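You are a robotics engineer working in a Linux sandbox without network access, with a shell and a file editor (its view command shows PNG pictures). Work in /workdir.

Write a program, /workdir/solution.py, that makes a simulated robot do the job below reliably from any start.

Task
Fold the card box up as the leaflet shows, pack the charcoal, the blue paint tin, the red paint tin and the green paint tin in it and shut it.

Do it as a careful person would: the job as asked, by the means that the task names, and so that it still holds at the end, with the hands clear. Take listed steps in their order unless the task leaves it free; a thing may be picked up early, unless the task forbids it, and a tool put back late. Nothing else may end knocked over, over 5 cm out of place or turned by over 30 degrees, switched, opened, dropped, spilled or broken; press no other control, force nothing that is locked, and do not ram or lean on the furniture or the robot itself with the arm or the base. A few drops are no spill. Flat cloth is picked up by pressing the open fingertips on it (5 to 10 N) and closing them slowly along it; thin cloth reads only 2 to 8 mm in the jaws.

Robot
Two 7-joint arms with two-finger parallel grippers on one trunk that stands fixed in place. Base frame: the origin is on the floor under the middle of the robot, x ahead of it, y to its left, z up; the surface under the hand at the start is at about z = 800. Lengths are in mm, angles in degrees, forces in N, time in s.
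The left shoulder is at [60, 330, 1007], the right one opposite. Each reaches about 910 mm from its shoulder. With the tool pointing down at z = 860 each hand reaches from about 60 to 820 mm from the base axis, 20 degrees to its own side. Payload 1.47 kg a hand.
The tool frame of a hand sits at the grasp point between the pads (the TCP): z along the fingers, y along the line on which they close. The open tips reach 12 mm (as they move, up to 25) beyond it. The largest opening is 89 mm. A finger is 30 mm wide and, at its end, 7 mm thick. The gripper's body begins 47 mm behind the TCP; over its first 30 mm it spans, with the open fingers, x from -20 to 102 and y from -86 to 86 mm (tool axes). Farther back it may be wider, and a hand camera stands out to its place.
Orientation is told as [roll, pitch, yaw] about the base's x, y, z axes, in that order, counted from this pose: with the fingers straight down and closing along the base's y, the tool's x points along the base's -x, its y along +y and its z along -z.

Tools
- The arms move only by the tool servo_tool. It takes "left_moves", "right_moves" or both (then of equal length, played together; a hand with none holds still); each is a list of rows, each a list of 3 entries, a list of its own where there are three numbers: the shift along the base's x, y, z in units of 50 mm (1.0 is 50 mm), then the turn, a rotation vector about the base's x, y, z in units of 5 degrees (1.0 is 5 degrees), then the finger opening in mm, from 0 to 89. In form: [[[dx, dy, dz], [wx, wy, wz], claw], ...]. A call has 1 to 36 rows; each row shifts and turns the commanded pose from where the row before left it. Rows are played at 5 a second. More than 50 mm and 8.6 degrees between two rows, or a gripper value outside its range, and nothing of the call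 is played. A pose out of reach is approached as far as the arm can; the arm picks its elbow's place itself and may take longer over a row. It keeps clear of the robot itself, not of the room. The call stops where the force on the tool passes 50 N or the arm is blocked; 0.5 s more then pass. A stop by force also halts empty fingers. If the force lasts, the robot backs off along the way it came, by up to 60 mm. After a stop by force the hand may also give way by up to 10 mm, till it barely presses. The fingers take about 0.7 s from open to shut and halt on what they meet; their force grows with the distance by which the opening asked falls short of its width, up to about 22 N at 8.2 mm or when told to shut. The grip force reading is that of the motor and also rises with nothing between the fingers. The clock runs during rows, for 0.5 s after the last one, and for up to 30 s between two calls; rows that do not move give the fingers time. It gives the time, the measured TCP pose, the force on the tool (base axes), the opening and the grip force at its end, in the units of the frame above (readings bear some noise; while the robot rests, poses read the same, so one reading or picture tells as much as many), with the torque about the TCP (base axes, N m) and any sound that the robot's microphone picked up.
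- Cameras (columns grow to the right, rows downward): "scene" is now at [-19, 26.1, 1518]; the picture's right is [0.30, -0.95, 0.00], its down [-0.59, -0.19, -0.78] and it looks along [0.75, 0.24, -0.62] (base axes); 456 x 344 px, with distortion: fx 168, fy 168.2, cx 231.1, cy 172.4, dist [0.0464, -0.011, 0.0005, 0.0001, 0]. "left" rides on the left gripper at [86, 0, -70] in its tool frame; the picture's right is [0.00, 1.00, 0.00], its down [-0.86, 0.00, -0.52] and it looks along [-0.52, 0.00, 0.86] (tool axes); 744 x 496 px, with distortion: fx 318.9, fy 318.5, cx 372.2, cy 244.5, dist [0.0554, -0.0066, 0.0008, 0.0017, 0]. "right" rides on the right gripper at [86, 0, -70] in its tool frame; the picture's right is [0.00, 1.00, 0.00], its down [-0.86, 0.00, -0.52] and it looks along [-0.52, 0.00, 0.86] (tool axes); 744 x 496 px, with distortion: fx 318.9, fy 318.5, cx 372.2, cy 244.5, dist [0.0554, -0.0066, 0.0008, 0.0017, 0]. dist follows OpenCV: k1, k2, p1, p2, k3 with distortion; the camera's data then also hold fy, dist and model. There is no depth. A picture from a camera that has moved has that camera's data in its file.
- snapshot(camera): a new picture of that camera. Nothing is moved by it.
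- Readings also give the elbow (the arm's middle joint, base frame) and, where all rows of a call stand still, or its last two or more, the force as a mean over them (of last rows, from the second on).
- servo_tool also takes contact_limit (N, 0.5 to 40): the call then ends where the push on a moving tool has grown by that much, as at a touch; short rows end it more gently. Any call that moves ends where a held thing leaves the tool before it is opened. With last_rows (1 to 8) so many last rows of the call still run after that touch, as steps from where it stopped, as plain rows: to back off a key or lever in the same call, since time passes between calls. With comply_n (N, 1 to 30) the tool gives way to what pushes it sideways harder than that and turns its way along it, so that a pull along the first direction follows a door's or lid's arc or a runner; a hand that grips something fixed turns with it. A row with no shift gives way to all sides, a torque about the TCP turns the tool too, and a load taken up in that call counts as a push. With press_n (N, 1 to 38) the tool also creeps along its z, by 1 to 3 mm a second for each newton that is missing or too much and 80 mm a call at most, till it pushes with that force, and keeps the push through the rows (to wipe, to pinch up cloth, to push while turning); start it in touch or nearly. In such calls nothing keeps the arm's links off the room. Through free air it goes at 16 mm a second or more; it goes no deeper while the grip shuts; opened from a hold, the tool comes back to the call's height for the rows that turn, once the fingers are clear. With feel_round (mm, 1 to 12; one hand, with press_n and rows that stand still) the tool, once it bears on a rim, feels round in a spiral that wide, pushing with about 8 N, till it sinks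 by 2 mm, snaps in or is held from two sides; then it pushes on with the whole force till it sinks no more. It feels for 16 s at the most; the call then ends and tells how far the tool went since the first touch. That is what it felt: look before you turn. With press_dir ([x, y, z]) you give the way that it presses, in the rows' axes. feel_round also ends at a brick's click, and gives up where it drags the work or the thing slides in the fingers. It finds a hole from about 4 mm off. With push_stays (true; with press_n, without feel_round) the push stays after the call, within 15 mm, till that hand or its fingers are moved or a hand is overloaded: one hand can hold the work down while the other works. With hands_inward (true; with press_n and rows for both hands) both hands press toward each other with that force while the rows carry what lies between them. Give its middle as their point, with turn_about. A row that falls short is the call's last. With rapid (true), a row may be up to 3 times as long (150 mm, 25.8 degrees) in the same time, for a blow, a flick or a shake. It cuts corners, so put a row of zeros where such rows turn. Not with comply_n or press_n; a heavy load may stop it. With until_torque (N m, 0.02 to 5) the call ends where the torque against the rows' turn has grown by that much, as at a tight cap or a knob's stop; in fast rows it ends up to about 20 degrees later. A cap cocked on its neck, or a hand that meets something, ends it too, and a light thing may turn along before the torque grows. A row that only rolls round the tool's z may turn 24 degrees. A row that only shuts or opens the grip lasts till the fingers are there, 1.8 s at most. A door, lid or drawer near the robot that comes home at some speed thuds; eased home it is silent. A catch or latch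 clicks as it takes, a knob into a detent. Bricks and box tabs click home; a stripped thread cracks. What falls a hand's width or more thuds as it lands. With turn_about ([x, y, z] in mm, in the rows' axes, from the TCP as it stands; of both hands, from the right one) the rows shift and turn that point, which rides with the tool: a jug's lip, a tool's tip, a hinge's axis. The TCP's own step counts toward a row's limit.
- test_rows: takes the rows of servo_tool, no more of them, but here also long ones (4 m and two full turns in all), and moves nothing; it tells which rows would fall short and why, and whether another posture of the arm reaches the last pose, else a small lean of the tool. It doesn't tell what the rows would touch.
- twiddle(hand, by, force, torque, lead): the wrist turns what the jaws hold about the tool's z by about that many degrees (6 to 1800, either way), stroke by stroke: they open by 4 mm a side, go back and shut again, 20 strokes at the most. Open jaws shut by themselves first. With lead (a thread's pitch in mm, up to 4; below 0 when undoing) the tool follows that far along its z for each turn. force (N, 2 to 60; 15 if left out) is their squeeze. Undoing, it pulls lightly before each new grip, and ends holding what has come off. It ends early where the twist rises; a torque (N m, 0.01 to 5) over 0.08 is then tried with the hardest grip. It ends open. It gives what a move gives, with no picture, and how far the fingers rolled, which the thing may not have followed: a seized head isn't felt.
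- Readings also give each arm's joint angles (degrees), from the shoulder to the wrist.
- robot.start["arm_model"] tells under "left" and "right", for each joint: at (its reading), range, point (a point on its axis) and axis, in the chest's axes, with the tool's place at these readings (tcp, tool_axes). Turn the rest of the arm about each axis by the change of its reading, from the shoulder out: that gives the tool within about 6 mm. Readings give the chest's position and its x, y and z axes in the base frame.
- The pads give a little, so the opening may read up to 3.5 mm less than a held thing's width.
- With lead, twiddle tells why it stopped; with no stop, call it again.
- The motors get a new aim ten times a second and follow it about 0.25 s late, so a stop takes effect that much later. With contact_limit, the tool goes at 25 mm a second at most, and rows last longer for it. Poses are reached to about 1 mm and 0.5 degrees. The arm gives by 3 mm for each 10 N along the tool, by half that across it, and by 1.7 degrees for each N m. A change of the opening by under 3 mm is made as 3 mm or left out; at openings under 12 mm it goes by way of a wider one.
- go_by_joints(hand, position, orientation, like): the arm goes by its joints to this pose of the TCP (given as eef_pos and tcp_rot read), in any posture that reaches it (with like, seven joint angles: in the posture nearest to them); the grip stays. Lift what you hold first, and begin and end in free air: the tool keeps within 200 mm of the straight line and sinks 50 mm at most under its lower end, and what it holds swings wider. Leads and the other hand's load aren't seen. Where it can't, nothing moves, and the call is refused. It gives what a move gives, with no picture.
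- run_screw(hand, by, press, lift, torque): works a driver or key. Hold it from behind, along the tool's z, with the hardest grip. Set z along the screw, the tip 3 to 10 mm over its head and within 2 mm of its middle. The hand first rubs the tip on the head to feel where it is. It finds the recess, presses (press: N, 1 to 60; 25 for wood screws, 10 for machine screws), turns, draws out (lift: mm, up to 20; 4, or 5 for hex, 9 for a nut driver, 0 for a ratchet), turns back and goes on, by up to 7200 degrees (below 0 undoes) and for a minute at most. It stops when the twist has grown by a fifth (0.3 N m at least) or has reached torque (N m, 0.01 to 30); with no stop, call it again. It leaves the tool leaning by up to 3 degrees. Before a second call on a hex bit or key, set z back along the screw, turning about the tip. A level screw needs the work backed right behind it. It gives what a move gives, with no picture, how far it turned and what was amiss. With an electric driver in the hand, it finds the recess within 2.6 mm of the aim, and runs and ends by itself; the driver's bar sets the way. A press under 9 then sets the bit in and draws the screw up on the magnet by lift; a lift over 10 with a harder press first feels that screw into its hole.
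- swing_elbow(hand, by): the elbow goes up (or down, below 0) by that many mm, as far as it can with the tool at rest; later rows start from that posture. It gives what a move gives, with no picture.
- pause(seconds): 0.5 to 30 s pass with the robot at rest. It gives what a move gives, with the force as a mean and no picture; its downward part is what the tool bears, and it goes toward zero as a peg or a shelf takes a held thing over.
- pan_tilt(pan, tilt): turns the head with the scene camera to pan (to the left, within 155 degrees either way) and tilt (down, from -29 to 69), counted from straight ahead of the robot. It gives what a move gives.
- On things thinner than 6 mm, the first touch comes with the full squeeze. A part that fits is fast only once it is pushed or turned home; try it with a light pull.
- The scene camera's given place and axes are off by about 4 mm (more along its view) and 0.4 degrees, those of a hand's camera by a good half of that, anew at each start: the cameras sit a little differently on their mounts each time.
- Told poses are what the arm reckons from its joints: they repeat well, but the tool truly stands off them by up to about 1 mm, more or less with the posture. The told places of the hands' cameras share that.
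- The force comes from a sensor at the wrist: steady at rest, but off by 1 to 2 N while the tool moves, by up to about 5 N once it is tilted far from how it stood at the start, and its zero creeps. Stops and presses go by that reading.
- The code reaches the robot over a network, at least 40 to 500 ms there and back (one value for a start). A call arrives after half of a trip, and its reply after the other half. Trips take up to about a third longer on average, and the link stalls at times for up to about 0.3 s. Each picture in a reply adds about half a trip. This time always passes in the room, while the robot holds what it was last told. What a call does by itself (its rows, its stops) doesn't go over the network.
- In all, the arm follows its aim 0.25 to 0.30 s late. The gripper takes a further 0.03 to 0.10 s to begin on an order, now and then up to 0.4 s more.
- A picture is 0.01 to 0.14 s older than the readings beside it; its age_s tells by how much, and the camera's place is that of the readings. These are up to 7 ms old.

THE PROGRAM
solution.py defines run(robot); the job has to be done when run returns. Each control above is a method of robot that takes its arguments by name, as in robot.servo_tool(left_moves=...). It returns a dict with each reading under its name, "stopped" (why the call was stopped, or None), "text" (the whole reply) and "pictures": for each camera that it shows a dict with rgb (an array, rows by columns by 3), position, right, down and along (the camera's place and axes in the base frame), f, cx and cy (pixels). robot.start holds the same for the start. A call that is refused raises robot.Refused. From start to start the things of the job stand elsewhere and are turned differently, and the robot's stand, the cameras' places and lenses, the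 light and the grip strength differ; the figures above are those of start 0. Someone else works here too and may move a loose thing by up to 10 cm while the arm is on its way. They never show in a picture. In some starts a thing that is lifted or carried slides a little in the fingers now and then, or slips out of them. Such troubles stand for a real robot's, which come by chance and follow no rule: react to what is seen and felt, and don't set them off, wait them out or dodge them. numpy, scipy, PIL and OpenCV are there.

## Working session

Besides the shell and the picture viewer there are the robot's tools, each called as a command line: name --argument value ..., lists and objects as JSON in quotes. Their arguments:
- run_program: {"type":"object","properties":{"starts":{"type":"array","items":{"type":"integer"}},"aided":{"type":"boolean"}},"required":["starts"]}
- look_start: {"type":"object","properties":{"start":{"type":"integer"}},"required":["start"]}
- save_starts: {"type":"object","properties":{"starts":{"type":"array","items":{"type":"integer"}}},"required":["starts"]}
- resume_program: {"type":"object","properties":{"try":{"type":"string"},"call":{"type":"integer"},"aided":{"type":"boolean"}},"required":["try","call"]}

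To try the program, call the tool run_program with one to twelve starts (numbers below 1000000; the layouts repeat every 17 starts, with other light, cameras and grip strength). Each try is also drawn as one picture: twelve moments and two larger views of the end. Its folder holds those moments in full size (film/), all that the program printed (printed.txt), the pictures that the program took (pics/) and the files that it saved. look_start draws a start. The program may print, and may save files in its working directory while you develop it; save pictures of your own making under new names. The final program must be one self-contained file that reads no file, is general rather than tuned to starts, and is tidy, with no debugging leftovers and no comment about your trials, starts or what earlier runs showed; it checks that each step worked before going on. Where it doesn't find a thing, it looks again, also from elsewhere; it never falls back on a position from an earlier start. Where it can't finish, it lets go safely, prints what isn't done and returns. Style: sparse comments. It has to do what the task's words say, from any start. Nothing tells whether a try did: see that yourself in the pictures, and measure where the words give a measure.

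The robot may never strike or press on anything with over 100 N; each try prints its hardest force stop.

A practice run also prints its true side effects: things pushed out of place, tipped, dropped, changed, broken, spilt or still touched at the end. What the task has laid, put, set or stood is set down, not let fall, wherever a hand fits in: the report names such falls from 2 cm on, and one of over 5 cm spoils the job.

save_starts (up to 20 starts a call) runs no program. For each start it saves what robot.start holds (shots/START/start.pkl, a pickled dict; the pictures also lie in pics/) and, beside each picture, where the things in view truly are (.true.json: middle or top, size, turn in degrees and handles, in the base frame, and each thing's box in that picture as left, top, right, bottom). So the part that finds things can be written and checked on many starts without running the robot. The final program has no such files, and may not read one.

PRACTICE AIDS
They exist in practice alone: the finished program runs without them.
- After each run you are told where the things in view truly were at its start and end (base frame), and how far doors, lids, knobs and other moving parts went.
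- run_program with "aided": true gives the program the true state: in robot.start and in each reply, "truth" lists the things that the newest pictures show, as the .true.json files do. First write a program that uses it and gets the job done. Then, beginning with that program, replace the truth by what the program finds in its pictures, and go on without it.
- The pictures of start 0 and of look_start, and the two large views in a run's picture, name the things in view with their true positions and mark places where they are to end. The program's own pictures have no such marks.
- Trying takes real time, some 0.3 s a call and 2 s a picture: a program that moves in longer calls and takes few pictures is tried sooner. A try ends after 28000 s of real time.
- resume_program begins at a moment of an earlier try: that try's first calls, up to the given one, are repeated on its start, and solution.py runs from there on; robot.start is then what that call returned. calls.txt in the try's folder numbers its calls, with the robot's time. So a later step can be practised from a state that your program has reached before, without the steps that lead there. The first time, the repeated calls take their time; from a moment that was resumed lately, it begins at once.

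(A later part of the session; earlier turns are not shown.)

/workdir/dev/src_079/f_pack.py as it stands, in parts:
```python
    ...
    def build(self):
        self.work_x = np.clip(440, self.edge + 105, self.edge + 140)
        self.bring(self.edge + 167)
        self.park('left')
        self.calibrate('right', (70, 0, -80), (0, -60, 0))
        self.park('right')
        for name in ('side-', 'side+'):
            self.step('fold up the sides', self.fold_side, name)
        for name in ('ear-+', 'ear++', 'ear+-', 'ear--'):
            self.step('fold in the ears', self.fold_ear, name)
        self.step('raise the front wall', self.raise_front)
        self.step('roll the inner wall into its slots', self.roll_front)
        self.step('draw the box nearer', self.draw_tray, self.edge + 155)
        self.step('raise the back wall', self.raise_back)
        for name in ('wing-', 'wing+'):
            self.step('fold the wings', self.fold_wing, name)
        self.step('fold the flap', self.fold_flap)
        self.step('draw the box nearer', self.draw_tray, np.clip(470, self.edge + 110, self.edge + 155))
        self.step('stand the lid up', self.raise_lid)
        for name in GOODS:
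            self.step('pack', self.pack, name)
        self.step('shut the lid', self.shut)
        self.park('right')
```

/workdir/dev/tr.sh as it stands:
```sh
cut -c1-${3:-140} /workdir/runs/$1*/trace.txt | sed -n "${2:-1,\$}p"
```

```bash
cd /workdir; sh dev/tr.sh 081 '1,$' 230 | grep -v "^    [a-z~]\|^  File\|~~~"; sed -i 's/in GOODS/in SEATS/' dev/g2.py;  python3 dev/g2.py 080_start2 080_start9 080_start14 079_start1 079_start7 059_start3 | grep -v " False \|start[0-9]* 5 "
```

```text
   pre lid=20 back=90 wing+=86 ear++=90 wing-=87 [529.  53.   0.] [-0.8  3.7 -1.4] [ 0.3 -2.5 -0.6] [ -0.2 -93.1  28. ] 60.1
   0 lid=27 back=90 ear++=90 ear-+=90 wing+=86 [529.  52.   0.] [-1.2  4.  -1.3] [-0.1 -2.8 -0.7] [ -0.2 -93.2  28.1] 60.5
       L [ 1.7 62.3 97.9]
   2 lid=34 back=90 wing+=86 ear++=90 wing-=87 [530.  52.   0.] [-1.4  5.2 -1. ] [ 0.4 -3.  -0.3] [ -0.1 -93.5  28.1] 60.5
       L [ 2.2 54.8 95.9]
   4 lid=40 back=90 wing+=86 ear++=90 ear-+=90 [530.  51.   0.] [-1.5  6.5  0.1] [ 0.5 -3.5 -0.3] [  0.  -93.6  28.2] 60.5
       L [ 2.4 48.9 95.2]
   6 lid=40 back=91 wing+=86 ear++=92 ear-+=92 [531.  49.  -1.] [-2.1 10.3  4.1] [ 0.4 -6.1 -0.2] [  0.8 -95.7  28.1] 60.5
       L [ 4.5 46.1 95.3]
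   8 lid=40 back=91 ear++=99 wing+=85 ear-+=99 [532.  46.  -1.] [-3.1 15.6  9.3] [ 0.9 -8.7  0. ] [  1.6 -98.   28.1] 60.9
       L [ 5.9 43.4 95. ]
   10 lid=40 back=91 ear++=109 wing+=83 wing-=87 [534.  43.  -1.] [-3.3 17.7 17. ] [ -0.3 -13.6   1. ] [   2.2 -101.4   28.6] 61.1
       L [ 8.4 39.6 95.2]
   STOPPED: stopped in row 4 (right hand): the held thing left the tool; the commanded pose is now the measured 
   STOPPED: stopped in row 7 (left hand): the force on the tool passed its limit at 53 N (the readings are from 
Traceback (most recent call last):
<run_path>.Blocked: stopped in row 7 (left hand): the force on the tool passed its limit at 53 N (the readings are from after the stop); the commanded pose is now the measured one
 27  930s end [550.  18.  -7.] err [-21.6  33.3   6.5] flap=70 top=87 wing-=87 wing+=82 lid=39 ear++=100 side+=90 inner=92 ear-+=100 side-=90 front=90 ear--=90 ear+-=90 back=91
080_start2 40 charcoal True [-2.7  3.7  0.7] [ 1.6  1.  -7.8] [374. 216.]
080_start2 40 green True None None [520. 164.]
080_start2 49 red True None None [518. 175.]
080_start2 54 blue True [-3.5  1.4  0.1] [1.5 1.  0. ] [106. 146.]
080_start14 41 blue True None None [443. 236.]
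080_start14 47 blue True None None [ 98. 161.]
080_start14 49 blue True None None [100. 169.]
080_start14 49 green True None None [467.  65.]
charcoal 40 [-0.4 -0.5  0.   0.6  0.  -0.3] [1.4 2.1 0.  0.8 0.  0.9]
blue 37 [-0.4 -0.1  0.5  0.4  0.   0. ] [1.2 1.3 0.5 0.5 0.  0. ]
red 47 [-0.1 -0.5  0.5  0.3  0.   0. ] [0.9 1.4 0.5 0.5 0.  0. ]
green 49 [-0.8 -0.4  0.5  0.3  0.   0. ] [1.6 1.3 0.5 0.6 0.  0. ]
0.06867200752784466
```

```bash
cd /workdir; ls; wc -l src/*.py dev/*.py; cat dev/mk.sh
```

```text
dev
pics
runs
shots
solution.py
src
start0
    53 src/a_geo.py
    77 src/b_model.py
   279 src/b_sight.py
   155 src/c_arms.py
   195 src/d_job.py
   261 src/e_fold.py
   240 src/f_pack.py
    15 src/g_run.py
    57 dev/aid.py
     1 dev/armc.py
    19 dev/data.py
    24 dev/e1.py
    32 dev/e2.py
    26 dev/e3.py
    13 dev/e4.py
     9 dev/e5.py
    12 dev/e6.py
    19 dev/g1.py
    31 dev/g2.py
    13 dev/g3.py
    16 dev/geo.py
    33 dev/kin.py
    24 dev/lay.py
    10 dev/lay2.py
    18 dev/lay3.py
    70 dev/lib0.py
     3 dev/ls.py
     4 dev/m.py
    14 dev/mv.py
   125 dev/ops.py
     9 dev/sheet.py
    13 dev/t1.py
    19 dev/v1.py
    15 dev/v2.py
    14 dev/v3.py
    11 dev/v4.py
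    26 dev/v5.py
    24 dev/v6.py
     7 dev/v7.py
     8 dev/v8.py
  1994 total
cd /workdir
if [ "$1" = final ]; then cat src/[a-g]_*.py > solution.py; else cat src/[a-f]_*.py dev/${1:-m}.py dev/aid.py > solution.py; fi
python3 -c "import ast;ast.parse(open('solution.py').read())"
```

```bash
cd /workdir; cat src/a_geo.py src/b_model.py src/c_arms.py
```

```text
"""Folds the card box, packs the charcoal and the three paint tins in it and shuts it."""
import re

import cv2
import numpy as np
from scipy.ndimage import binary_fill_holes, gaussian_filter1d, maximum_filter1d
from scipy.optimize import least_squares
from scipy.spatial.transform import Rotation

X, Y, Z = np.eye(3)
SHOULDER = {'left': np.array([60., 330, 1007]), 'right': np.array([60., -330, 1007])}
OTHER = {'left': 'right', 'right': 'left'}
LENS = np.array([86., 0, -70])
TABLE = 800.


class Failed(Exception):
    pass


def sin(a):
    return np.sin(np.radians(a))


def cos(a):
    return np.cos(np.radians(a))


def wrap(a):
    return (a + 180) % 360 - 180


def unit(v):
    return np.asarray(v, float) / np.linalg.norm(v)


def bearing(v):
    return np.degrees(np.arctan2(v[1], v[0]))


def heading(a):
    return np.array([cos(a), sin(a), 0])


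def rot(axis, a):
    return Rotation.from_rotvec(unit(axis) * a, degrees=True).as_matrix()


def place(pose, points):
    """Box-frame points in the base frame; pose is x, y, yaw."""
    return np.asarray(points, float) @ rot(Z, pose[2]).T + [pose[0], pose[1], TABLE]


EARS = {'ear' + a + b: (int(a + '1'), int(b + '1')) for a in '+-' for b in '+-'}
HINGES = ['side+', 'side-', *EARS, 'front', 'top', 'inner', 'back', 'lid', 'wing+', 'wing-', 'flap']


def panels(fold):
    """Each panel's middle plane in the box frame: a point of its hinge, the hinge's direction, the way out and the inner normal."""
    out = {'floor': (Z * 1.5, X, Y, Z)}

    def hang(name, point, hinge, flat, normal):
        a = fold[name]
        out[name] = point, hinge, flat * cos(a) + normal * sin(a), normal * cos(a) - flat * sin(a)
        return out[name]
    for e, chain in ((-1, (('front', 51), ('top', 6.3), ('inner', 48))), (1, (('back', 51), ('lid', 153), ('flap', 41)))):
        point, way, normal = Z * 1.5 + Y * e * 81.5, Y * e, Z
        for name, length in chain:
            _, _, way, normal = hang(name, point, X, way, normal)
            point = point + way * length
    for e, s in ((1, '+'), (-1, '-')):
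        point, _, way, normal = hang('side' + s, Z * 1.5 + X * e * 91.5, Y, X * e, Z)
        hang('ear' + s + '+', point + Y * 78, way, Y, normal)
        hang('ear' + s + '-', point - Y * 78, way, -Y, normal)
        point, _, way, normal = out['lid']
        hang('wing' + s, point + X * e * 87, way, X * e, normal)
    return out


CREASE, CUT, STEP = range(3)


def marks(fold):
    """What shows on the card: dark creases, dashed cut edges and steps in shade. Each has its panel, kind and ends."""
    frames, out = panels(fold), []
    flat = lambda *names: all(abs(fold[n]) < 8 for n in names)

    def add(panel, kind, along, away, lift=1.5):
        point, hinge, way, normal = frames[panel]
        out.append((panel, kind, point + np.outer(along * np.ones(2), hinge) + np.outer(away * np.ones(2), way) + normal * lift))
    covered, rolled = fold['lid'] > 45, fold['front'] > 70
    if flat('front'):
        for along in ((-85, -72), (-28, 28), (72, 85)):
            add('floor', CREASE, along, -81.5)
    if flat('front', 'top', 'inner'):
        add('inner', CREASE, (-85, 85), 0.5)
    if rolled:
        add('front', STEP, (-85, 85), 52.5, -1)
        add('inner', STEP, (-85, 85), -1, -1.5)
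    else:
        add('floor', CREASE, (34, 66), -76)
        add('floor', CREASE, (-66, -34), -76)
    if fold['lid'] > 85:
        add('floor', CREASE, (-80, 80), -72.5, 50)
    if not covered:
        if flat('back'):
            add('floor', CREASE, (-85, 85), 81.5)
        add('lid', CREASE, (-82, 82), 0)
        add('lid', CREASE if flat('flap') else STEP, (-76, 76), 153 if flat('flap') else 152)
        if fold['flap'] > 20:
            add('flap', STEP, (-66, 66), 41, 0)
    for e, s in ((1, '+'), (-1, '-')):
        if flat('side' + s):
            add('floor', CREASE, e * 91.5, (-72, 72))
            for k in (1, -1):
                add('floor', CREASE, e * 93, (k * 85, k * 130))
                add('side' + s, CREASE, k * 78.5, (6.5, 46.5))
        if fold['side' + s] > 50:
            add('side' + s, CUT, (-75, 75), 51, 0)
            if not covered:
                add('floor', STEP, e * 90, (-65, 65))
        for ear in ('ear' + s + '+', 'ear' + s + '-'):
            if fold[ear] > 50 and not covered and not (rolled and ear[-1] == '-'):
                add(ear, CUT, 51, (4, 30), 0)
                add(ear, CUT, (50, 44), (32, 54), 0)
        if not covered:
            add('lid', CREASE if flat('wing' + s) else STEP, e * (87 if flat('wing' + s) else 85.5), (12.5, 139.5))
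            if fold['wing' + s] > 50:
                add('wing' + s, CUT, (56, 125), 41, 0)
    return out
class Blocked(Failed):
    pass


class Slipped(Blocked):
    pass


def tip(opening):
    """How far the fingertips reach beyond the TCP."""
    return np.sqrt(55 ** 2 - (opening / 2 - 9) ** 2) - 31


def tool(camera, lean=0, toward=Y):
    """Tool axes: fingers down, or leant to point partly along toward, with the camera on the given side."""
    z = toward * sin(lean) - Z * cos(lean)
    x = unit(camera - z * (camera @ z))
    return np.column_stack([x, np.cross(z, x), z])


def stretch(hand, p, R):
    """Shoulder to wrist, which the arm spans up to 649 mm."""
    w = p - R[:, 2] * 269 - SHOULDER[hand]
    a = w @ R[:, 2]
    return np.hypot(a, np.sqrt(w @ w - a * a) - 76)


def within_reach(hand, point, R, offset, axis=None):
    """TCP pose that puts the tool's point offset at point, leant about it as far as the reach asks."""
    out = np.cross(point - SHOULDER[hand], Z)
    axis = out if axis is None else axis * np.sign(axis @ out)
    for lean in range(50):
        Q = rot(axis, lean) @ R
        if stretch(hand, point - Q @ offset, Q) < 634:
            break
    return point - Q @ offset, Q


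def swing_and_spin(R):
    n = np.cross(-Z, R[:, 2])
    swing = n / max(np.linalg.norm(n), 1e-9) * np.arctan2(np.linalg.norm(n), -R[2, 2])
    return swing, bearing(Rotation.from_rotvec(-swing).apply(R[:, 0]))


class Arms:
    """Moves by waypoints (TCP, axes, opening); None keeps what was."""

    def __init__(self, robot):
        self.robot, self.state, self.sounds = robot, dict(robot.start), ''
        self.aim = {h: self.measured(h) for h in SHOULDER}
        self.opening = {h: float(np.clip(self.width(h), 0, 89)) for h in SHOULDER}
        self.holding, self.carrying = dict.fromkeys(SHOULDER), False

    def note(self, reply):
        self.state.update(reply)
        self.sounds += ' '.join(line for line in reply['text'].splitlines() if 'heard' in line)
        return reply

    def measured(self, hand):
        R = Rotation.from_euler('xyz', self.state[hand + '_tcp_rot'], degrees=True).as_matrix()
        return np.array(self.state[hand + '_eef_pos'], float), R * [-1, 1, -1]

    def force(self, hand):
        return np.array(self.state[hand + '_ft_force'], float)

    def width(self, hand):
        return self.state[hand + '_grip_width']

    def wait(self, seconds):
        self.note(self.robot.pause(seconds=seconds))

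    def rows(self, hand, way, step=35, turn=7):
        """The way cut into waypoints a row apart."""
        (p0, R0), g0, rows = self.aim[hand], self.opening[hand], []
        for p, R, g in way:
            p, R, g = p0 if p is None else p, R0 if R is None else R, g0 if g is None else g
            w = Rotation.from_matrix(R @ R0.T).as_rotvec()
            n = int(np.ceil(max(1, np.linalg.norm(p - p0) / step, np.degrees(np.linalg.norm(w)) / turn)))
            rows += [(p0 + (p - p0) * k, Rotation.from_rotvec(w * k).as_matrix() @ R0, g0 + (g - g0) * k) for k in np.arange(1, n + 1) / n]
            p0, R0, g0 = p, R, g
        return rows

    def play(self, rows, **options):
        """Plays each hand's rows together. True where the call ended at a touch."""
        count = max(map(len, rows.values()))
        for k in range(0, count, 36):
            moves = {hand + '_moves': [] for hand in rows}
            for hand, way in rows.items():
                for p, R, g in (way + way[-1:] * (count - len(way)))[k:k + 36]:
                    turn = Rotation.from_matrix(R @ self.aim[hand][1].T).as_rotvec(degrees=True)
                    moves[hand + '_moves'].append([((p - self.aim[hand][0]) / 50).tolist(), (turn / 5).tolist(), float(np.clip(g, 0, 89))])
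                    self.aim[hand], self.opening[hand] = (p, R), g
            reply = self.note(self.robot.servo_tool(**moves, **options))
            stop = reply['stopped'] or ''
            if stop or 'press_n' in options or 'out of reach' in reply['text']:
                self.aim.update({hand: self.measured(hand) for hand in rows})
            if 'as was asked' in stop:
                return True
            if 'left the tool' in stop:
                if self.carrying:
                    raise Slipped('it slipped from the fingers')
                done = k + int((re.findall(r'row (\d+)', stop) or [36])[0])
                return self.play({hand: self.rows(hand, way[min(done, len(way) - 1):], 49, 8.5) for hand, way in rows.items()}, **options)
            if stop:
                self.holding = {hand: spot and 'loose' for hand, spot in self.holding.items()}
                raise Blocked(stop)
        return False

    def path(self, hand, way, step=35, turn=7, **options):
        return self.play({hand: self.rows(hand, way, step, turn)}, **options)

    def lower(self, hand, way):
        if self.path(hand, way, step=10, contact_limit=12):
            raise Blocked('something is in the way')

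    def shift(self, hand, by, **options):
        return self.path(hand, [(self.aim[hand][0] + by, None, None)], **options)

    def grip(self, hand, opening, rows=3):
        self.path(hand, [(None, None, opening)] * rows)

    def fly(self, hand, goal, above=0):
        """Goes through free air, first up to the height above; the wrist turns the way that its joint allows."""
        p, R, g = goal
        for _ in range(3):
            (p0, R0), way = self.aim[hand], []
            if p0[2] + R0[2, 2] * 20 < TABLE + above - 10:
                p0, R0 = within_reach(hand, np.r_[(p0 + R0[:, 2] * 20)[:2], TABLE + above], R0, Z * 20)
                way = [(p0, R0, None)]
            (s0, a0), (s1, a1) = swing_and_spin(R0), swing_and_spin(R)
            b0, b1 = bearing(p0 - SHOULDER[hand]), bearing(p - SHOULDER[hand])
            wrist = self.state[hand + '_joint angles'][6] * (1 if hand == 'left' else -1)
            spin = wrap(a1 - b1) - wrist - wrap(a0 - b0 - wrist) + wrap(b1 - b0)
            n = int(np.ceil(max(1, np.linalg.norm(p - p0) / 45, np.hypot(spin, np.degrees(np.linalg.norm(s1 - s0))) / 7.5)))
            for k in np.arange(1, n + 1) / n:
                way.append((p0 + (p - p0) * k, Rotation.from_rotvec(s0 + (s1 - s0) * k).as_matrix() @ tool(heading(a0 + spin * k)), g))
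            self.path(hand, way, step=46, turn=8.5)
            at, axes = self.measured(hand)
            if np.linalg.norm(at - p) < 2.5 and Rotation.from_matrix(axes @ R.T).magnitude() < 0.014:
                return
            self.aim[hand], above = (at, axes), 0
        if np.linalg.norm(at - p) > 8:
            raise Blocked(f'the {hand} hand does not reach {np.round(p)}')

    def settle_posture(self, hand):
        """Elbow up and the camera facing away from the shoulder, so that the wrist has room both ways."""
        e = 1 if hand == 'left' else -1
        try:
            self.note(self.robot.go_by_joints(hand=hand, position=[400, e * 330, 1090], orientation=[0, 0, 180],
                                              like=[0, -20, 0, 115, 0, 88, 0]))
        except self.robot.Refused:
            pass
        self.aim[hand] = self.measured(hand)
```

```bash
cd /workdir; cat src/d_job.py src/e_fold.py
```

```text
SEATS = {'charcoal': (0, 43), 'blue': (55, -22), 'red': (0, -22), 'green': (-55, -22)}
OUTLINE = np.array([[e * x, y, 0] for e in (1, -1) for x, y in
                    ((0, -191), (45, -191), (92, -191), (143, -136), (143, 0), (143, 136), (128, 262), (70, 327), (0, 327))], float)


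def breadth(name):
    return 36 if name == 'charcoal' else 48


class Job(Arms):
    """Box frame: origin under the middle of the floor panel, y toward the lid, z up."""

    def __init__(self, robot):
        super().__init__(robot)
        self.pose = self.station = self.edge = self.board = None
        self.goods, self.laid = {}, set()
        self.fold = dict.fromkeys(HINGES, 0.)
        self.mount = {h: np.zeros(6) for h in SHOULDER}

    def at(self, hand, point, R, g=0, off=0, square=False):
        """Waypoint with the fingertips' middle, or the place off along the closing line, at a box-frame point."""
        R = rot(Z, self.pose[2]) @ R
        p, Q = within_reach(hand, place(self.pose, point), R, np.array([0, off, tip(g)]), R[:, 1] if square else None)
        dip = (np.abs(Q[2, :2]) - np.abs(R[2, :2])) @ [15, g / 2 + 7]
        return p + Z * max(dip, 0), Q, g

    def local(self, point):
        return (point - place(self.pose, [0, 0, 0])) @ rot(Z, self.pose[2])

    def snap(self, camera):
        picture = self.note(self.robot.snapshot(camera=camera))['pictures'][camera]
        return View(picture, self.mount.get(camera, np.zeros(6)))

    def view(self, hand, target, azimuth=None, distance=310, g=None, above=130):
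        """A picture with the base-frame target in the part that the fingers leave free."""
        if azimuth is None:
            azimuth = swing_and_spin(self.aim[hand][1])[1]
        sight = LENS + np.array([-sin(16), 0, cos(16)]) * distance
        self.fly(hand, (*within_reach(hand, np.array(target, float), tool(heading(azimuth)), sight), g), above)
        return self.snap(hand)

    def park(self, hand):
        self.let_go(hand)
        y = max(330, self.pose[1] + 330) if hand == 'left' else min(-250, self.pose[1] - 420)
        if np.linalg.norm(self.aim[hand][0] - [380, y, 1060]) > 60:
            self.fly(hand, (np.array([380, y, 1060]), tool(X), None), 180)

    def survey(self):
        for hand in SHOULDER:
            self.settle_posture(hand)
        for x, y in ((520, 230), (600, 120), (480, 380)):
            view = self.view('left', [x, y, TABLE], 0, 420, 89)
            self.pose = search_box(view, marks(self.fold), np.array([x + 30., y]), 260, np.arange(-70, 290, 2))
            if match_marks(view, marks(self.fold), self.pose)[2] > 0.48:
                break
        else:
            raise Failed('the flat box was not found')
        self.calibrate('left', (0, -80, 80), 40)
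        for back in (130, 200, 60):
            self.edge = find_table_edge(self.view('left', [self.pose[0] - back, self.pose[1], TABLE], 0, 380))
            if self.edge is not None and 60 < self.pose[0] - self.edge < 330:
                break
        else:
            raise Failed("the bench's edge was not found")
        self.park('left')
        for x, y in ((0, -380), (60, -480), (-40, -280)):
            self.board = find_board(self.view('right', [self.pose[0] + x, self.pose[1] + y, TABLE], 0, 400, 89))
            if self.board is not None:
                break
        else:
            raise Failed('the board with the goods was not found')
        self.park('right')
        return True

    def calibrate(self, hand, turns, y):
        """Looks at the flat box from several sides, which tells how the camera sits on its mount."""
        matches = []
        for turn in turns * 2:
            target = place(self.pose, [0, y, 0])
            view = self.view(hand, target, bearing(target - SHOULDER[hand]) + turn, g=89)
            pose, _, clear = read_box(view, self.pose, self.fold)
            if clear > 0.45:
                matches = matches if np.linalg.norm((pose - self.pose)[:2]) < 20 else []
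                matches.append(match_marks(view, marks(self.fold), pose)[1])
                self.pose = pose
            if len(matches) == len(turns):
                break
        if len(matches) > 1:
            result = solve(matches, self.pose, self.mount[hand])
            self.pose, self.mount[hand] = result[:3], result[3:]

    def look(self, hand, y=20, asked=None):
        """Finds the box again, if need be from farther off and from other sides. Gives the picture."""
        for azimuth, distance, aside in ((0, 320, 0), (0, 320, 0), (-25, 350, -20), (0, 400, 0), (30, 380, 70), (-30, 380, -70), (0, 320, 0)):
            if distance > 350:
                self.park(OTHER[hand])
            view = self.view(hand, place(self.pose, [8, y + aside, 20]), azimuth, distance)
            pose, fold, clear = read_box(view, self.pose, self.fold, asked)
            if clear > 0.45:
                moved, self.pose, self.fold = np.linalg.norm((pose - self.pose)[:2]), pose, fold
                if moved < 30:
                    return view
        raise Failed('the box is not to be seen')

    def clear_of_board(self, x, yaw, outline):
        """The least y of the box at which the box-frame outline points keep off the board."""
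        rim = np.concatenate([np.linspace(a, b, 30) for a, b in zip(self.board, np.roll(self.board, 1, 0))])
        points = place([x, 0, yaw], outline)
        near = np.abs(rim[:, None, 0] - points[None, :, 0]) < 30
        return np.max((rim[:, None, 1] - points[None, :, 1])[near], initial=-1000)

    def flat_station(self, x):
        room = np.r_[OUTLINE - Y * 15, [[0, -232, 0], [-170, -145, 0], [170, -145, 0]]]
        return np.array([x, max(170, self.clear_of_board(x, 0, room)), 0])

    def slide(self, goal):
        """Draws the flat card over the bench, clear of the board and the back; turning it takes both hands."""
        start = self.pose.copy()
        start[2] = (start[2] + 70) % 360 - 70
        whole = goal[2] - start[2]
        turn = np.clip(1.2 * whole + 2.5 * np.sign(whole), -65, 65) if abs(whole) > 2.5 else 0
        deepest = max(self.edge + 335, place(start, OUTLINE)[:, 0].max())
        poses = [start]
        for k in np.linspace(0, 1, 6 + int(abs(turn) / 3))[1:]:
            x, y, yaw = start + np.r_[goal[:2] - start[:2], turn] * k
            x = min(x, deepest - place([0, 0, yaw], OUTLINE)[:, 0].max())
            poses.append(np.array([x, max(y, self.clear_of_board(x, yaw, OUTLINE) + 12), yaw]))
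        across, ahead = heading(90 - start[2] - turn / 2), heading(-start[2] - turn / 2)
        grips = {'left': (Z * 3, tool(ahead, 15, -across))}
        if turn:
            arm = across * (112 if abs(across[0]) > 0.4 else 160)
            grips = {'left': (Z * 3 + arm, tool(ahead, 20, -across)), 'right': (Z * 3 - arm, tool(ahead, 25, across))}
        self.park('right')
        for hand, (spot, R) in grips.items():
            self.let_go(hand)
            self.fly(hand, self.at(hand, spot + Z * 110, R), 130)
            self.path(hand, [self.at(hand, spot + Z * 70, R)], step=25)
            self.lower(hand, [self.at(hand, spot + Z * 10, R)])
            self.holding[hand] = 'loose'
            self.shift(hand, -Z * 18, contact_limit=3, step=2)
            grips[hand] = spot + Z * (self.aim[hand][0][2] - self.at(hand, spot, R)[0][2] - 4.5), R
        ways = {hand: [] for hand in grips}
        for self.pose in poses:
            for hand, (spot, R) in grips.items():
                ways[hand].append(self.at(hand, spot, R))
        self.play({hand: self.rows(hand, way, 49, 8.5) for hand, way in ways.items()})
        for hand in grips:
            self.let_go(hand)
        self.park('right')
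        self.look('left', 50)

    def bring(self, x):
        self.station = self.flat_station(x)
        for _ in range(8):
            if np.all(np.abs([*(self.pose - self.station)[:2], wrap(self.pose[2])]) < [10, 18, 5]):
                return True
            self.slide(self.station)
        raise Blocked('the card could not be drawn into place')

    def hold(self, hand, x, y, look, camera=X, lean=35):
        """Pins the card to the bench with the shut fingertips; the push stays while the other hand looks and works."""
        other, toward = OTHER[hand], Y if hand == 'right' else -Y
        R = tool(camera, lean, toward)
        for _ in range(3):
            if self.holding[hand] != (x, y):
                self.park(other)
                self.let_go(hand)
                self.fly(hand, self.at(hand, np.array([x, y, 130]) - toward * 20, R), 150)
                self.path(hand, [self.at(hand, np.array([x, y, 80]) - toward * 9, R)], step=25)
                self.lower(hand, [self.at(hand, [x, y, 40], R), self.at(hand, [x, y, 22], R)])
                self.path(hand, [self.at(hand, [x, y, 9], R)])
                if y > 132:
                    self.fold['back'] = 0
                self.holding[hand] = (x, y)
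                self.path(hand, [(None, None, None)] * 8, press_n=32, press_dir=[0, 0, -1], push_stays=True, comply_n=2)
                self.look(other, look)
            if np.linalg.norm(self.fingertips(hand)[:2] - [x, y]) < 20 and self.force(hand)[2] > 18:
                return
            self.holding[hand] = 'loose'
        raise Blocked('the card could not be held down')

    def fingertips(self, hand):
        p, R = self.measured(hand)
        return self.local(p + R[:, 2] * tip(np.clip(self.width(hand), 0, 89)))

    def let_go(self, hand):
        spot, self.holding[hand] = self.holding[hand], None
        if spot:
            if self.width(hand) > 2:
                self.grip(hand, min(89, self.width(hand) + 16), 2)
            p, R = self.measured(hand)
            p, Q = within_reach(hand, p + R[:, 2] * 20 + Z * 130, R, Z * 20)
            self.path(hand, [(self.aim[hand][0] + Z * 45, None, None), (p, Q, None)], step=25)
            self.aim[hand] = self.measured(hand)

    def crack(self, hand, hinge, out, length, R, push, top=62):
        """Presses the fingertips against a flat panel's free edge and carries it up. Gives how far out the edge lay."""
        out_base = rot(Z, self.pose[2]) @ out
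        beside = lambda z: self.at(hand, hinge + out * (length + 14) + Z * z, R)
        self.fly(hand, beside(110), 130)
        self.path(hand, [beside(70)], step=25)
        self.lower(hand, [beside(30), beside(6)])
        rest = self.force(hand)
        self.shift(hand, -Z * 12, contact_limit=2, step=1.5)
        p = self.aim[hand][0] - Z * 1.2
        self.path(hand, [(p, None, None), (p - out_base * 9, None, None)], step=3)
        for _ in range(7):
            felt = self.force(hand) - rest
            missing = push - felt @ out_base + 0.3 * max(felt[2], 0)
            if missing < 1.5:
                break
            self.shift(hand, -out_base * np.clip(missing / 1.5, 1, 5) + Z * min(0, felt[2] - 1) * 0.1, step=2)
        error = (self.fingertips(hand) - hinge) @ out - 7 - length
        preload = (self.measured(hand)[0] - self.aim[hand][0]) @ out_base
        if missing < 5 and abs(error) < 14:
            way = []
            for t in np.arange(4, top + 1, 4):
                r = length - np.interp(t, [0, 15, top], [preload, max(preload, 7), 5])
                way.append(self.at(hand, hinge + out * (error + r * cos(t) + 1.5 * sin(t) + 7) + Z * (1.5 + r * sin(t) - 1.5 * cos(t)), R))
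            self.path(hand, way)
            self.wait(3)
        else:
            error = 0
        self.shift(hand, out_base * 45 + Z * 3, step=12)
        return error

    def overfold(self, hand, hinge, out, length, R, top):
        """Sweeps a half-raised panel far past upright and dwells, as the crease springs back."""
        r, k = length - 9, length / 51
        point = lambda d, z: self.at(hand, hinge + out * (d + 7) + Z * z, R)
        arc = lambda t, r=r: point(r * cos(t) + 1.5 * sin(t), 1.5 + r * sin(t) - 1.5 * cos(t))
        if self.measured(hand)[0][2] > TABLE + 80:
            self.fly(hand, point(length + 15, 110), 130)
        self.path(hand, [point(length + 15, 30), point(length + 11, 5), point(length + 1, 5)], step=15)
        rest = self.force(hand)
        sweep = [point(45.5 * k, 11 * k), point(33.5 * k, 22 * k), point(18.5 * k, 32 * k)]
        self.path(hand, sweep + [arc(t, np.interp(t, [90, 130], [r - 3, r])) for t in np.arange(90, min(top, 139), 6)], step=6)
        for t in np.r_[144:top:6, top]:
            self.path(hand, [arc(t)])
            if (self.force(hand) - rest)[2] > 22:
                break
        self.wait(7)
        self.path(hand, [arc(a) for a in np.arange(t - 15, 89, -15)] + [point(length - 5, r), point(length - 5, 110)], step=20)

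    def fold_panel(self, name, hinge, out, length, top):
        hand, R, hinge = 'left', tool(Y if out[0] else X), np.array(hinge, float)
        if self.fold[name] < 40:
            hinge += out * np.clip(self.crack(hand, hinge - Y * 29 * abs(out[0]), out, length, R, 14), -4, 4)
        self.overfold(hand, hinge, out, length, R, top)
        self.fold[name] = 0.65 * (top - 12)
        self.look(hand, max(20, hinge[1] - 30), name)

    def fold_side(self, name):
        e = int(name[-1] + '1')
        self.bring(self.edge + 167 if e < 0 else np.clip(440, self.edge + 105, self.edge + 140))
        self.hold('right', 0, -40, 20)
        self.fold_panel(name, (e * 91.5, 15, 0), X * e, 51, 162)
        return self.fold[name] > 68

    def fold_ear(self, name, top=146):
        """One finger backs the side wall while the other swings the ear in."""
        ex, ey = EARS[name]
        hand = 'right' if name == 'ear--' else 'left'
        if hand == 'right':
            self.hold('left', 0, 55, -30)
        elif ey < 0:
            self.hold('right', -50, -112, 20, Y)
        else:
            self.hold('right', 0, -40, 20)
        R = tool(Y * ey)
        off = -ex * np.sign(R[0, 1]) / 2

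        def swing(t, z=14, out=0):
            inner = np.interp(t, [90, 130], [95, 91.5]) - 38 * sin(t) + np.interp(t, [70, 100], [8, 0]) + out
            g = np.interp(t, [0, 90, 130], [150, 113, 93]) + out - inner
            y = 93 + 38 * cos(t) + np.interp(t, [0, 90], [-8, 1.5])
            return self.at(hand, [ex * inner, ey * y, z], R, g, off * g)
        beside = lambda z: self.at(hand, [ex * 146, ey * 103, z], R)
        self.fly(hand, beside(110), 130)
        self.path(hand, [beside(70)], step=25)
        self.lower(hand, [beside(40), beside(14)])
        self.path(hand, [swing(0, 14, 12)] + [swing(t) for t in np.r_[0:top:10, top]], step=9)
        self.wait(8)
        self.path(hand, [swing(t) for t in np.arange(140, 59, -10)] + [swing(60, 110)], step=20)
        self.fold[name] = 88
        self.look(hand, 20 if hand == 'left' else -30, name)
        return self.fold[name] > 76

    def take_end(self, hand, hinge_y, length):
        """Pinches the half-raised end panel of the blank upright, as a handle."""
        e, R = np.sign(hinge_y), tool(X)
        pad = lambda d, z, g: self.at(hand, [0, hinge_y + e * d, z], R, g, -e * g / 2, True)
        k = length / 51
        self.path(hand, [pad(length + 10, 70, 75), pad(length + 6, 40, 75), pad(length + 2, 7, 72)], step=15)
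        self.path(hand, [pad(45 * k, 7, 66), pad(33 * k, 17 * k, 58), pad(21 * k, 24 * k, 48), pad(9, 24 * k, 30),
                         pad(2.5, 22 * k, 10), pad(0, 22 * k, 0)] + [(None, None, 0)] * 3, step=5)
        return self.width(hand) > 1.2

    def raise_front(self):
        """Raises the front wall by its end, then creases the narrow wall top with the pads as a splint on the fold beside it."""
        hand, R = 'right', tool(X)
        pad = lambda y, z, g: self.at(hand, [0, y, z], R, g, g / 2, True)
        self.hold('left', 0, 55, -30)
        error = self.crack(hand, -Y * 138.8, -Y, 51, R, 11, 68)
        self.pose[:2] -= heading(self.pose[2] + 90)[:2] * np.clip(error, -6, 6)
        raised = self.take_end(hand, -138.8, 51)
        if raised:
            self.path(hand, [pad(-81.5 - 56.5 * cos(a), 22 + 54 * sin(a), 0) for a in np.arange(5, 86, 5)])
            self.path(hand, [pad(-88, 77, 30)] * 2 + [pad(-112, 68, 50), pad(-112, 46, 50), pad(-98, 52, 46), pad(-85, 53, 40)], step=9)
            self.path(hand, [pad(-85, 53, g) for g in (30, 20, 10, 0, 0, 0)])
            raised = self.width(hand) > 1.2
        if raised:
            arc = [pad(-81.5 - 51 * cos(a), 3 + 51 * sin(a), 0) for a in np.arange(0, 81, 5)]
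            self.path(hand, arc[::-1])
            self.wait(3)
            self.path(hand, arc)
            self.wait(2)
            self.path(hand, [pad(-115, 60, 40), pad(-135, 72, 70), pad(-140, 125, 70)], step=15)
            self.fold.update(front=38, top=25, inner=15)
        else:
            self.grip(hand, 60)
            self.shift(hand, Z * 110)
        self.look(hand, -30)
        return raised

    def roll_front(self):
        """Stands the front wall up and rolls the inner wall over the ears; the leaning palm presses its tabs into the slots."""
        hand = 'right'
        tilted = lambda y, z, tilt: self.at(hand, [0, y, z], tool(X, tilt, Y), 44, 22, True)

        def jaws(inner, outer, z, lean=0):
            return self.at(hand, [lean * 0.55, (inner + outer) / 2, z + 15 * sin(lean)], tool(X, lean, X), inner - outer, 0, True)

        def rolled(a, t, r):
            u = lambda b: np.array([-cos(b), sin(b)])
            b = a + t
            y, z = [-81.5, 1.5] + 51 * u(a) + 6.3 * u(a + t / 2) + r * u(b) - 1.5 * u(b + 90)
            y -= np.interp(b, [170, 190], [7, 0])
            return jaws(y, min(y, np.interp(b, [195, 220], [-94, -84])) if a >= 90 else y, z)
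        self.hold('left', 0, 55, -30)
        if self.fold['top'] + self.fold['inner'] < 75:
            self.fly(hand, jaws(-178, -178, 130), 140)
            self.path(hand, [jaws(-175, -175, 55)], step=25)
            self.path(hand, [rolled(a, 30, 30) for a in np.arange(30, 91, 5)], step=10)
            self.path(hand, [rolled(90, t, np.interp(t, [30, 60], [30, 35])) for t in np.arange(35, 131, 5)])
        else:
            self.fly(hand, tilted(-170, 110, 40), 140)
            self.path(hand, [tilted(-170, 25, 40)] + [tilted(-83.5 - 44 * cos(a), 1.5 + 44 * sin(a), 40) for a in range(30, 91, 10)], step=15)
            self.path(hand, [tilted(-83.5, 45, 0), jaws(-46, -84, 32)], step=5)
        squeeze = ((-49, 22), (-51, 12), (-54, 6), (-58, 6), (-62, 8), (-66, 9), (-70, 11), (-73, 13), (-77, 14), (-77, 14))
        self.path(hand, [jaws(y, -83.5, z) for y, z in squeeze for _ in (0, 1)], step=5)
        self.path(hand, [jaws(-71, -84, 14)] * 2 + [jaws(-71, -84, 12, 45)], step=5, turn=5)
        for z in (7, 4, 1, -2):
            self.path(hand, [jaws(-71, -84, z, 45)], step=2)
            if self.force(hand)[2] > 16:
                break
        self.path(hand, [jaws(-78.5, -78.5, z, 45)] * 3)
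        self.path(hand, [jaws(-70, -87, z, 45)] * 6)
        self.path(hand, [jaws(-58, -98, 14, 45)] * 2 + [jaws(-58, -98, 90, 45)], step=20)
        self.path(hand, [jaws(-77, -77, 95), jaws(-77, -77, 60)], step=20)
        for z in (53, 48, 44, 41):
            self.path(hand, [jaws(-77, -77, z)], step=2)
            if self.force(hand)[2] > 20:
                break
        latched = self.sounds.count('click') >= 2
        if latched:
            self.fold.update({'front': 90, 'top': 85, 'inner': 94, 'side+': 90, 'side-': 90, 'ear+-': 90, 'ear--': 90})
        else:
            self.fold.update(front=50, top=45, inner=60)
        self.look(hand, -30)
        return latched

    def draw_tray(self, x):
        """Draws the box by its front wall as near to the right arm as the board lets it."""
        hand, room = 'right', [[dx, -102, 0] for dx in (-80, -40, 0, 40, 80)]
        pinch = lambda z, g: self.at(hand, [0, -78, z], tool(X), g, 0, True)
        self.park('left')
        self.let_go(hand)
        self.look(hand)
        self.fly(hand, pinch(110, 34), 130)
        self.path(hand, [pinch(70, 34)], step=25)
        self.lower(hand, [pinch(33, 34)])
        self.holding[hand] = 'wall'
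        self.path(hand, [pinch(33, 0)] * 4)
        if 6 < self.width(hand) < 14:
            start, way = self.pose.copy(), []
            for k in np.linspace(0, 1, 9)[1:]:
                dx, y, yaw = start + np.r_[x - start[0], 50 - start[1], -wrap(start[2])] * k
                self.pose = np.array([dx, max(y, self.clear_of_board(dx, yaw, room)), yaw])
                way.append(pinch(33, 0))
            self.path(hand, way, step=12)
            self.station = self.pose
        self.let_go(hand)
        self.look(hand)
        return abs(self.pose[0] - x) < 10 and abs(wrap(self.pose[2])) < 4

    def raise_back(self):
        """Stands the back wall and the lid up by the flap, then lays them back, so that the wings can be folded on the bench."""
        hand, R = 'left', tool(X)
        pad = lambda y, z, g: self.at(hand, [0, y, z], R, g, -g / 2, True)
        if self.fold['flap'] < 25:
            self.hold('right', 0, 168, 200, X, 40)
            self.crack(hand, Y * 285.5, Y, 41, R, 14, 68)
            self.fold['flap'] = 35
        self.hold('right', 0, 45, 170)
        self.fly(hand, pad(336, 110, 75), 130)
        raised = self.take_end(hand, 285.5, 41)
        if raised:
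            arc = [pad(81.5 + 203 * cos(a), 17.7 + 203 * sin(a), 0) for a in np.arange(0, 93, 4)]
            self.path(hand, arc)
            raised = self.width(hand) > 1.2
            self.path(hand, arc[::-1] if raised else [pad(305, 240, 0)])
            self.wait(5)
            self.path(hand, [pad(305, 18, 40), pad(330, 20, 70)] if raised else [pad(330, 240, 70)], step=15)
        self.fold.update(flap=50 * raised, back=3 * raised)
        self.shift(hand, Z * 100)
        self.look(hand, 170)
        return raised

    def fold_wing(self, name):
        e = int(name[-1] + '1')
        self.hold('right', 0, 168, 200, X, 40)
        self.fold_panel(name, (e * 87, 232, 0), X * e, 41, 151)
        return self.fold[name] > 78

    def fold_flap(self):
        """The flap is left short of upright: its spring against the front wall is what keeps the lid shut."""
        self.hold('right', 0, 168, 200, X, 40)
        self.fold_panel('flap', (0, 285.5, 0), Y, 41, 123)
        return self.fold['flap'] > 60

    def raise_lid(self):
        """Stands the lid up by a wing while the right hand holds a side wall, and lets it lean back."""
        hand, R, Q = 'left', tool(-Y, 40, -Y), tool(Y, 45, Y)

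        def grasp(a, g, back=0):
            turn = rot(X, a)
            return self.at(hand, np.array([0, 81.5, 1.5]) + turn @ (np.array([-86.5, 142, 16]) - R[:, 2] * back), turn @ R, g)
        self.fly('right', self.at('right', [91.5, -40, 110], Q, 30), 150)
        self.lower('right', [self.at('right', [91.5, -10, z], Q, 30) for z in (70, 33)])
        self.holding['right'] = 'wall'
        self.grip('right', 0)
        a = max(0, self.fold['back'] - 5)
        self.fly(hand, grasp(a, 34, 130), 150)
        self.path(hand, [grasp(a, 34), grasp(a, 0)] + [(None, None, 0)] * 3, step=20)
        if self.width(hand) > 1.2:
            self.path(hand, [grasp(t, 0) for t in np.r_[a + 4:87:4, 88]])
            self.wait(7)
            self.path(hand, [grasp(t, 0) for t in np.arange(82, 39, -6)])
            a = 40
        self.path(hand, [grasp(a, 34)] * 2 + [grasp(a, 34, 110)], step=15)
        self.park(hand)
        self.let_go('right')
        self.look('right', 50, 'back')
        return self.fold['back'] > 25
```

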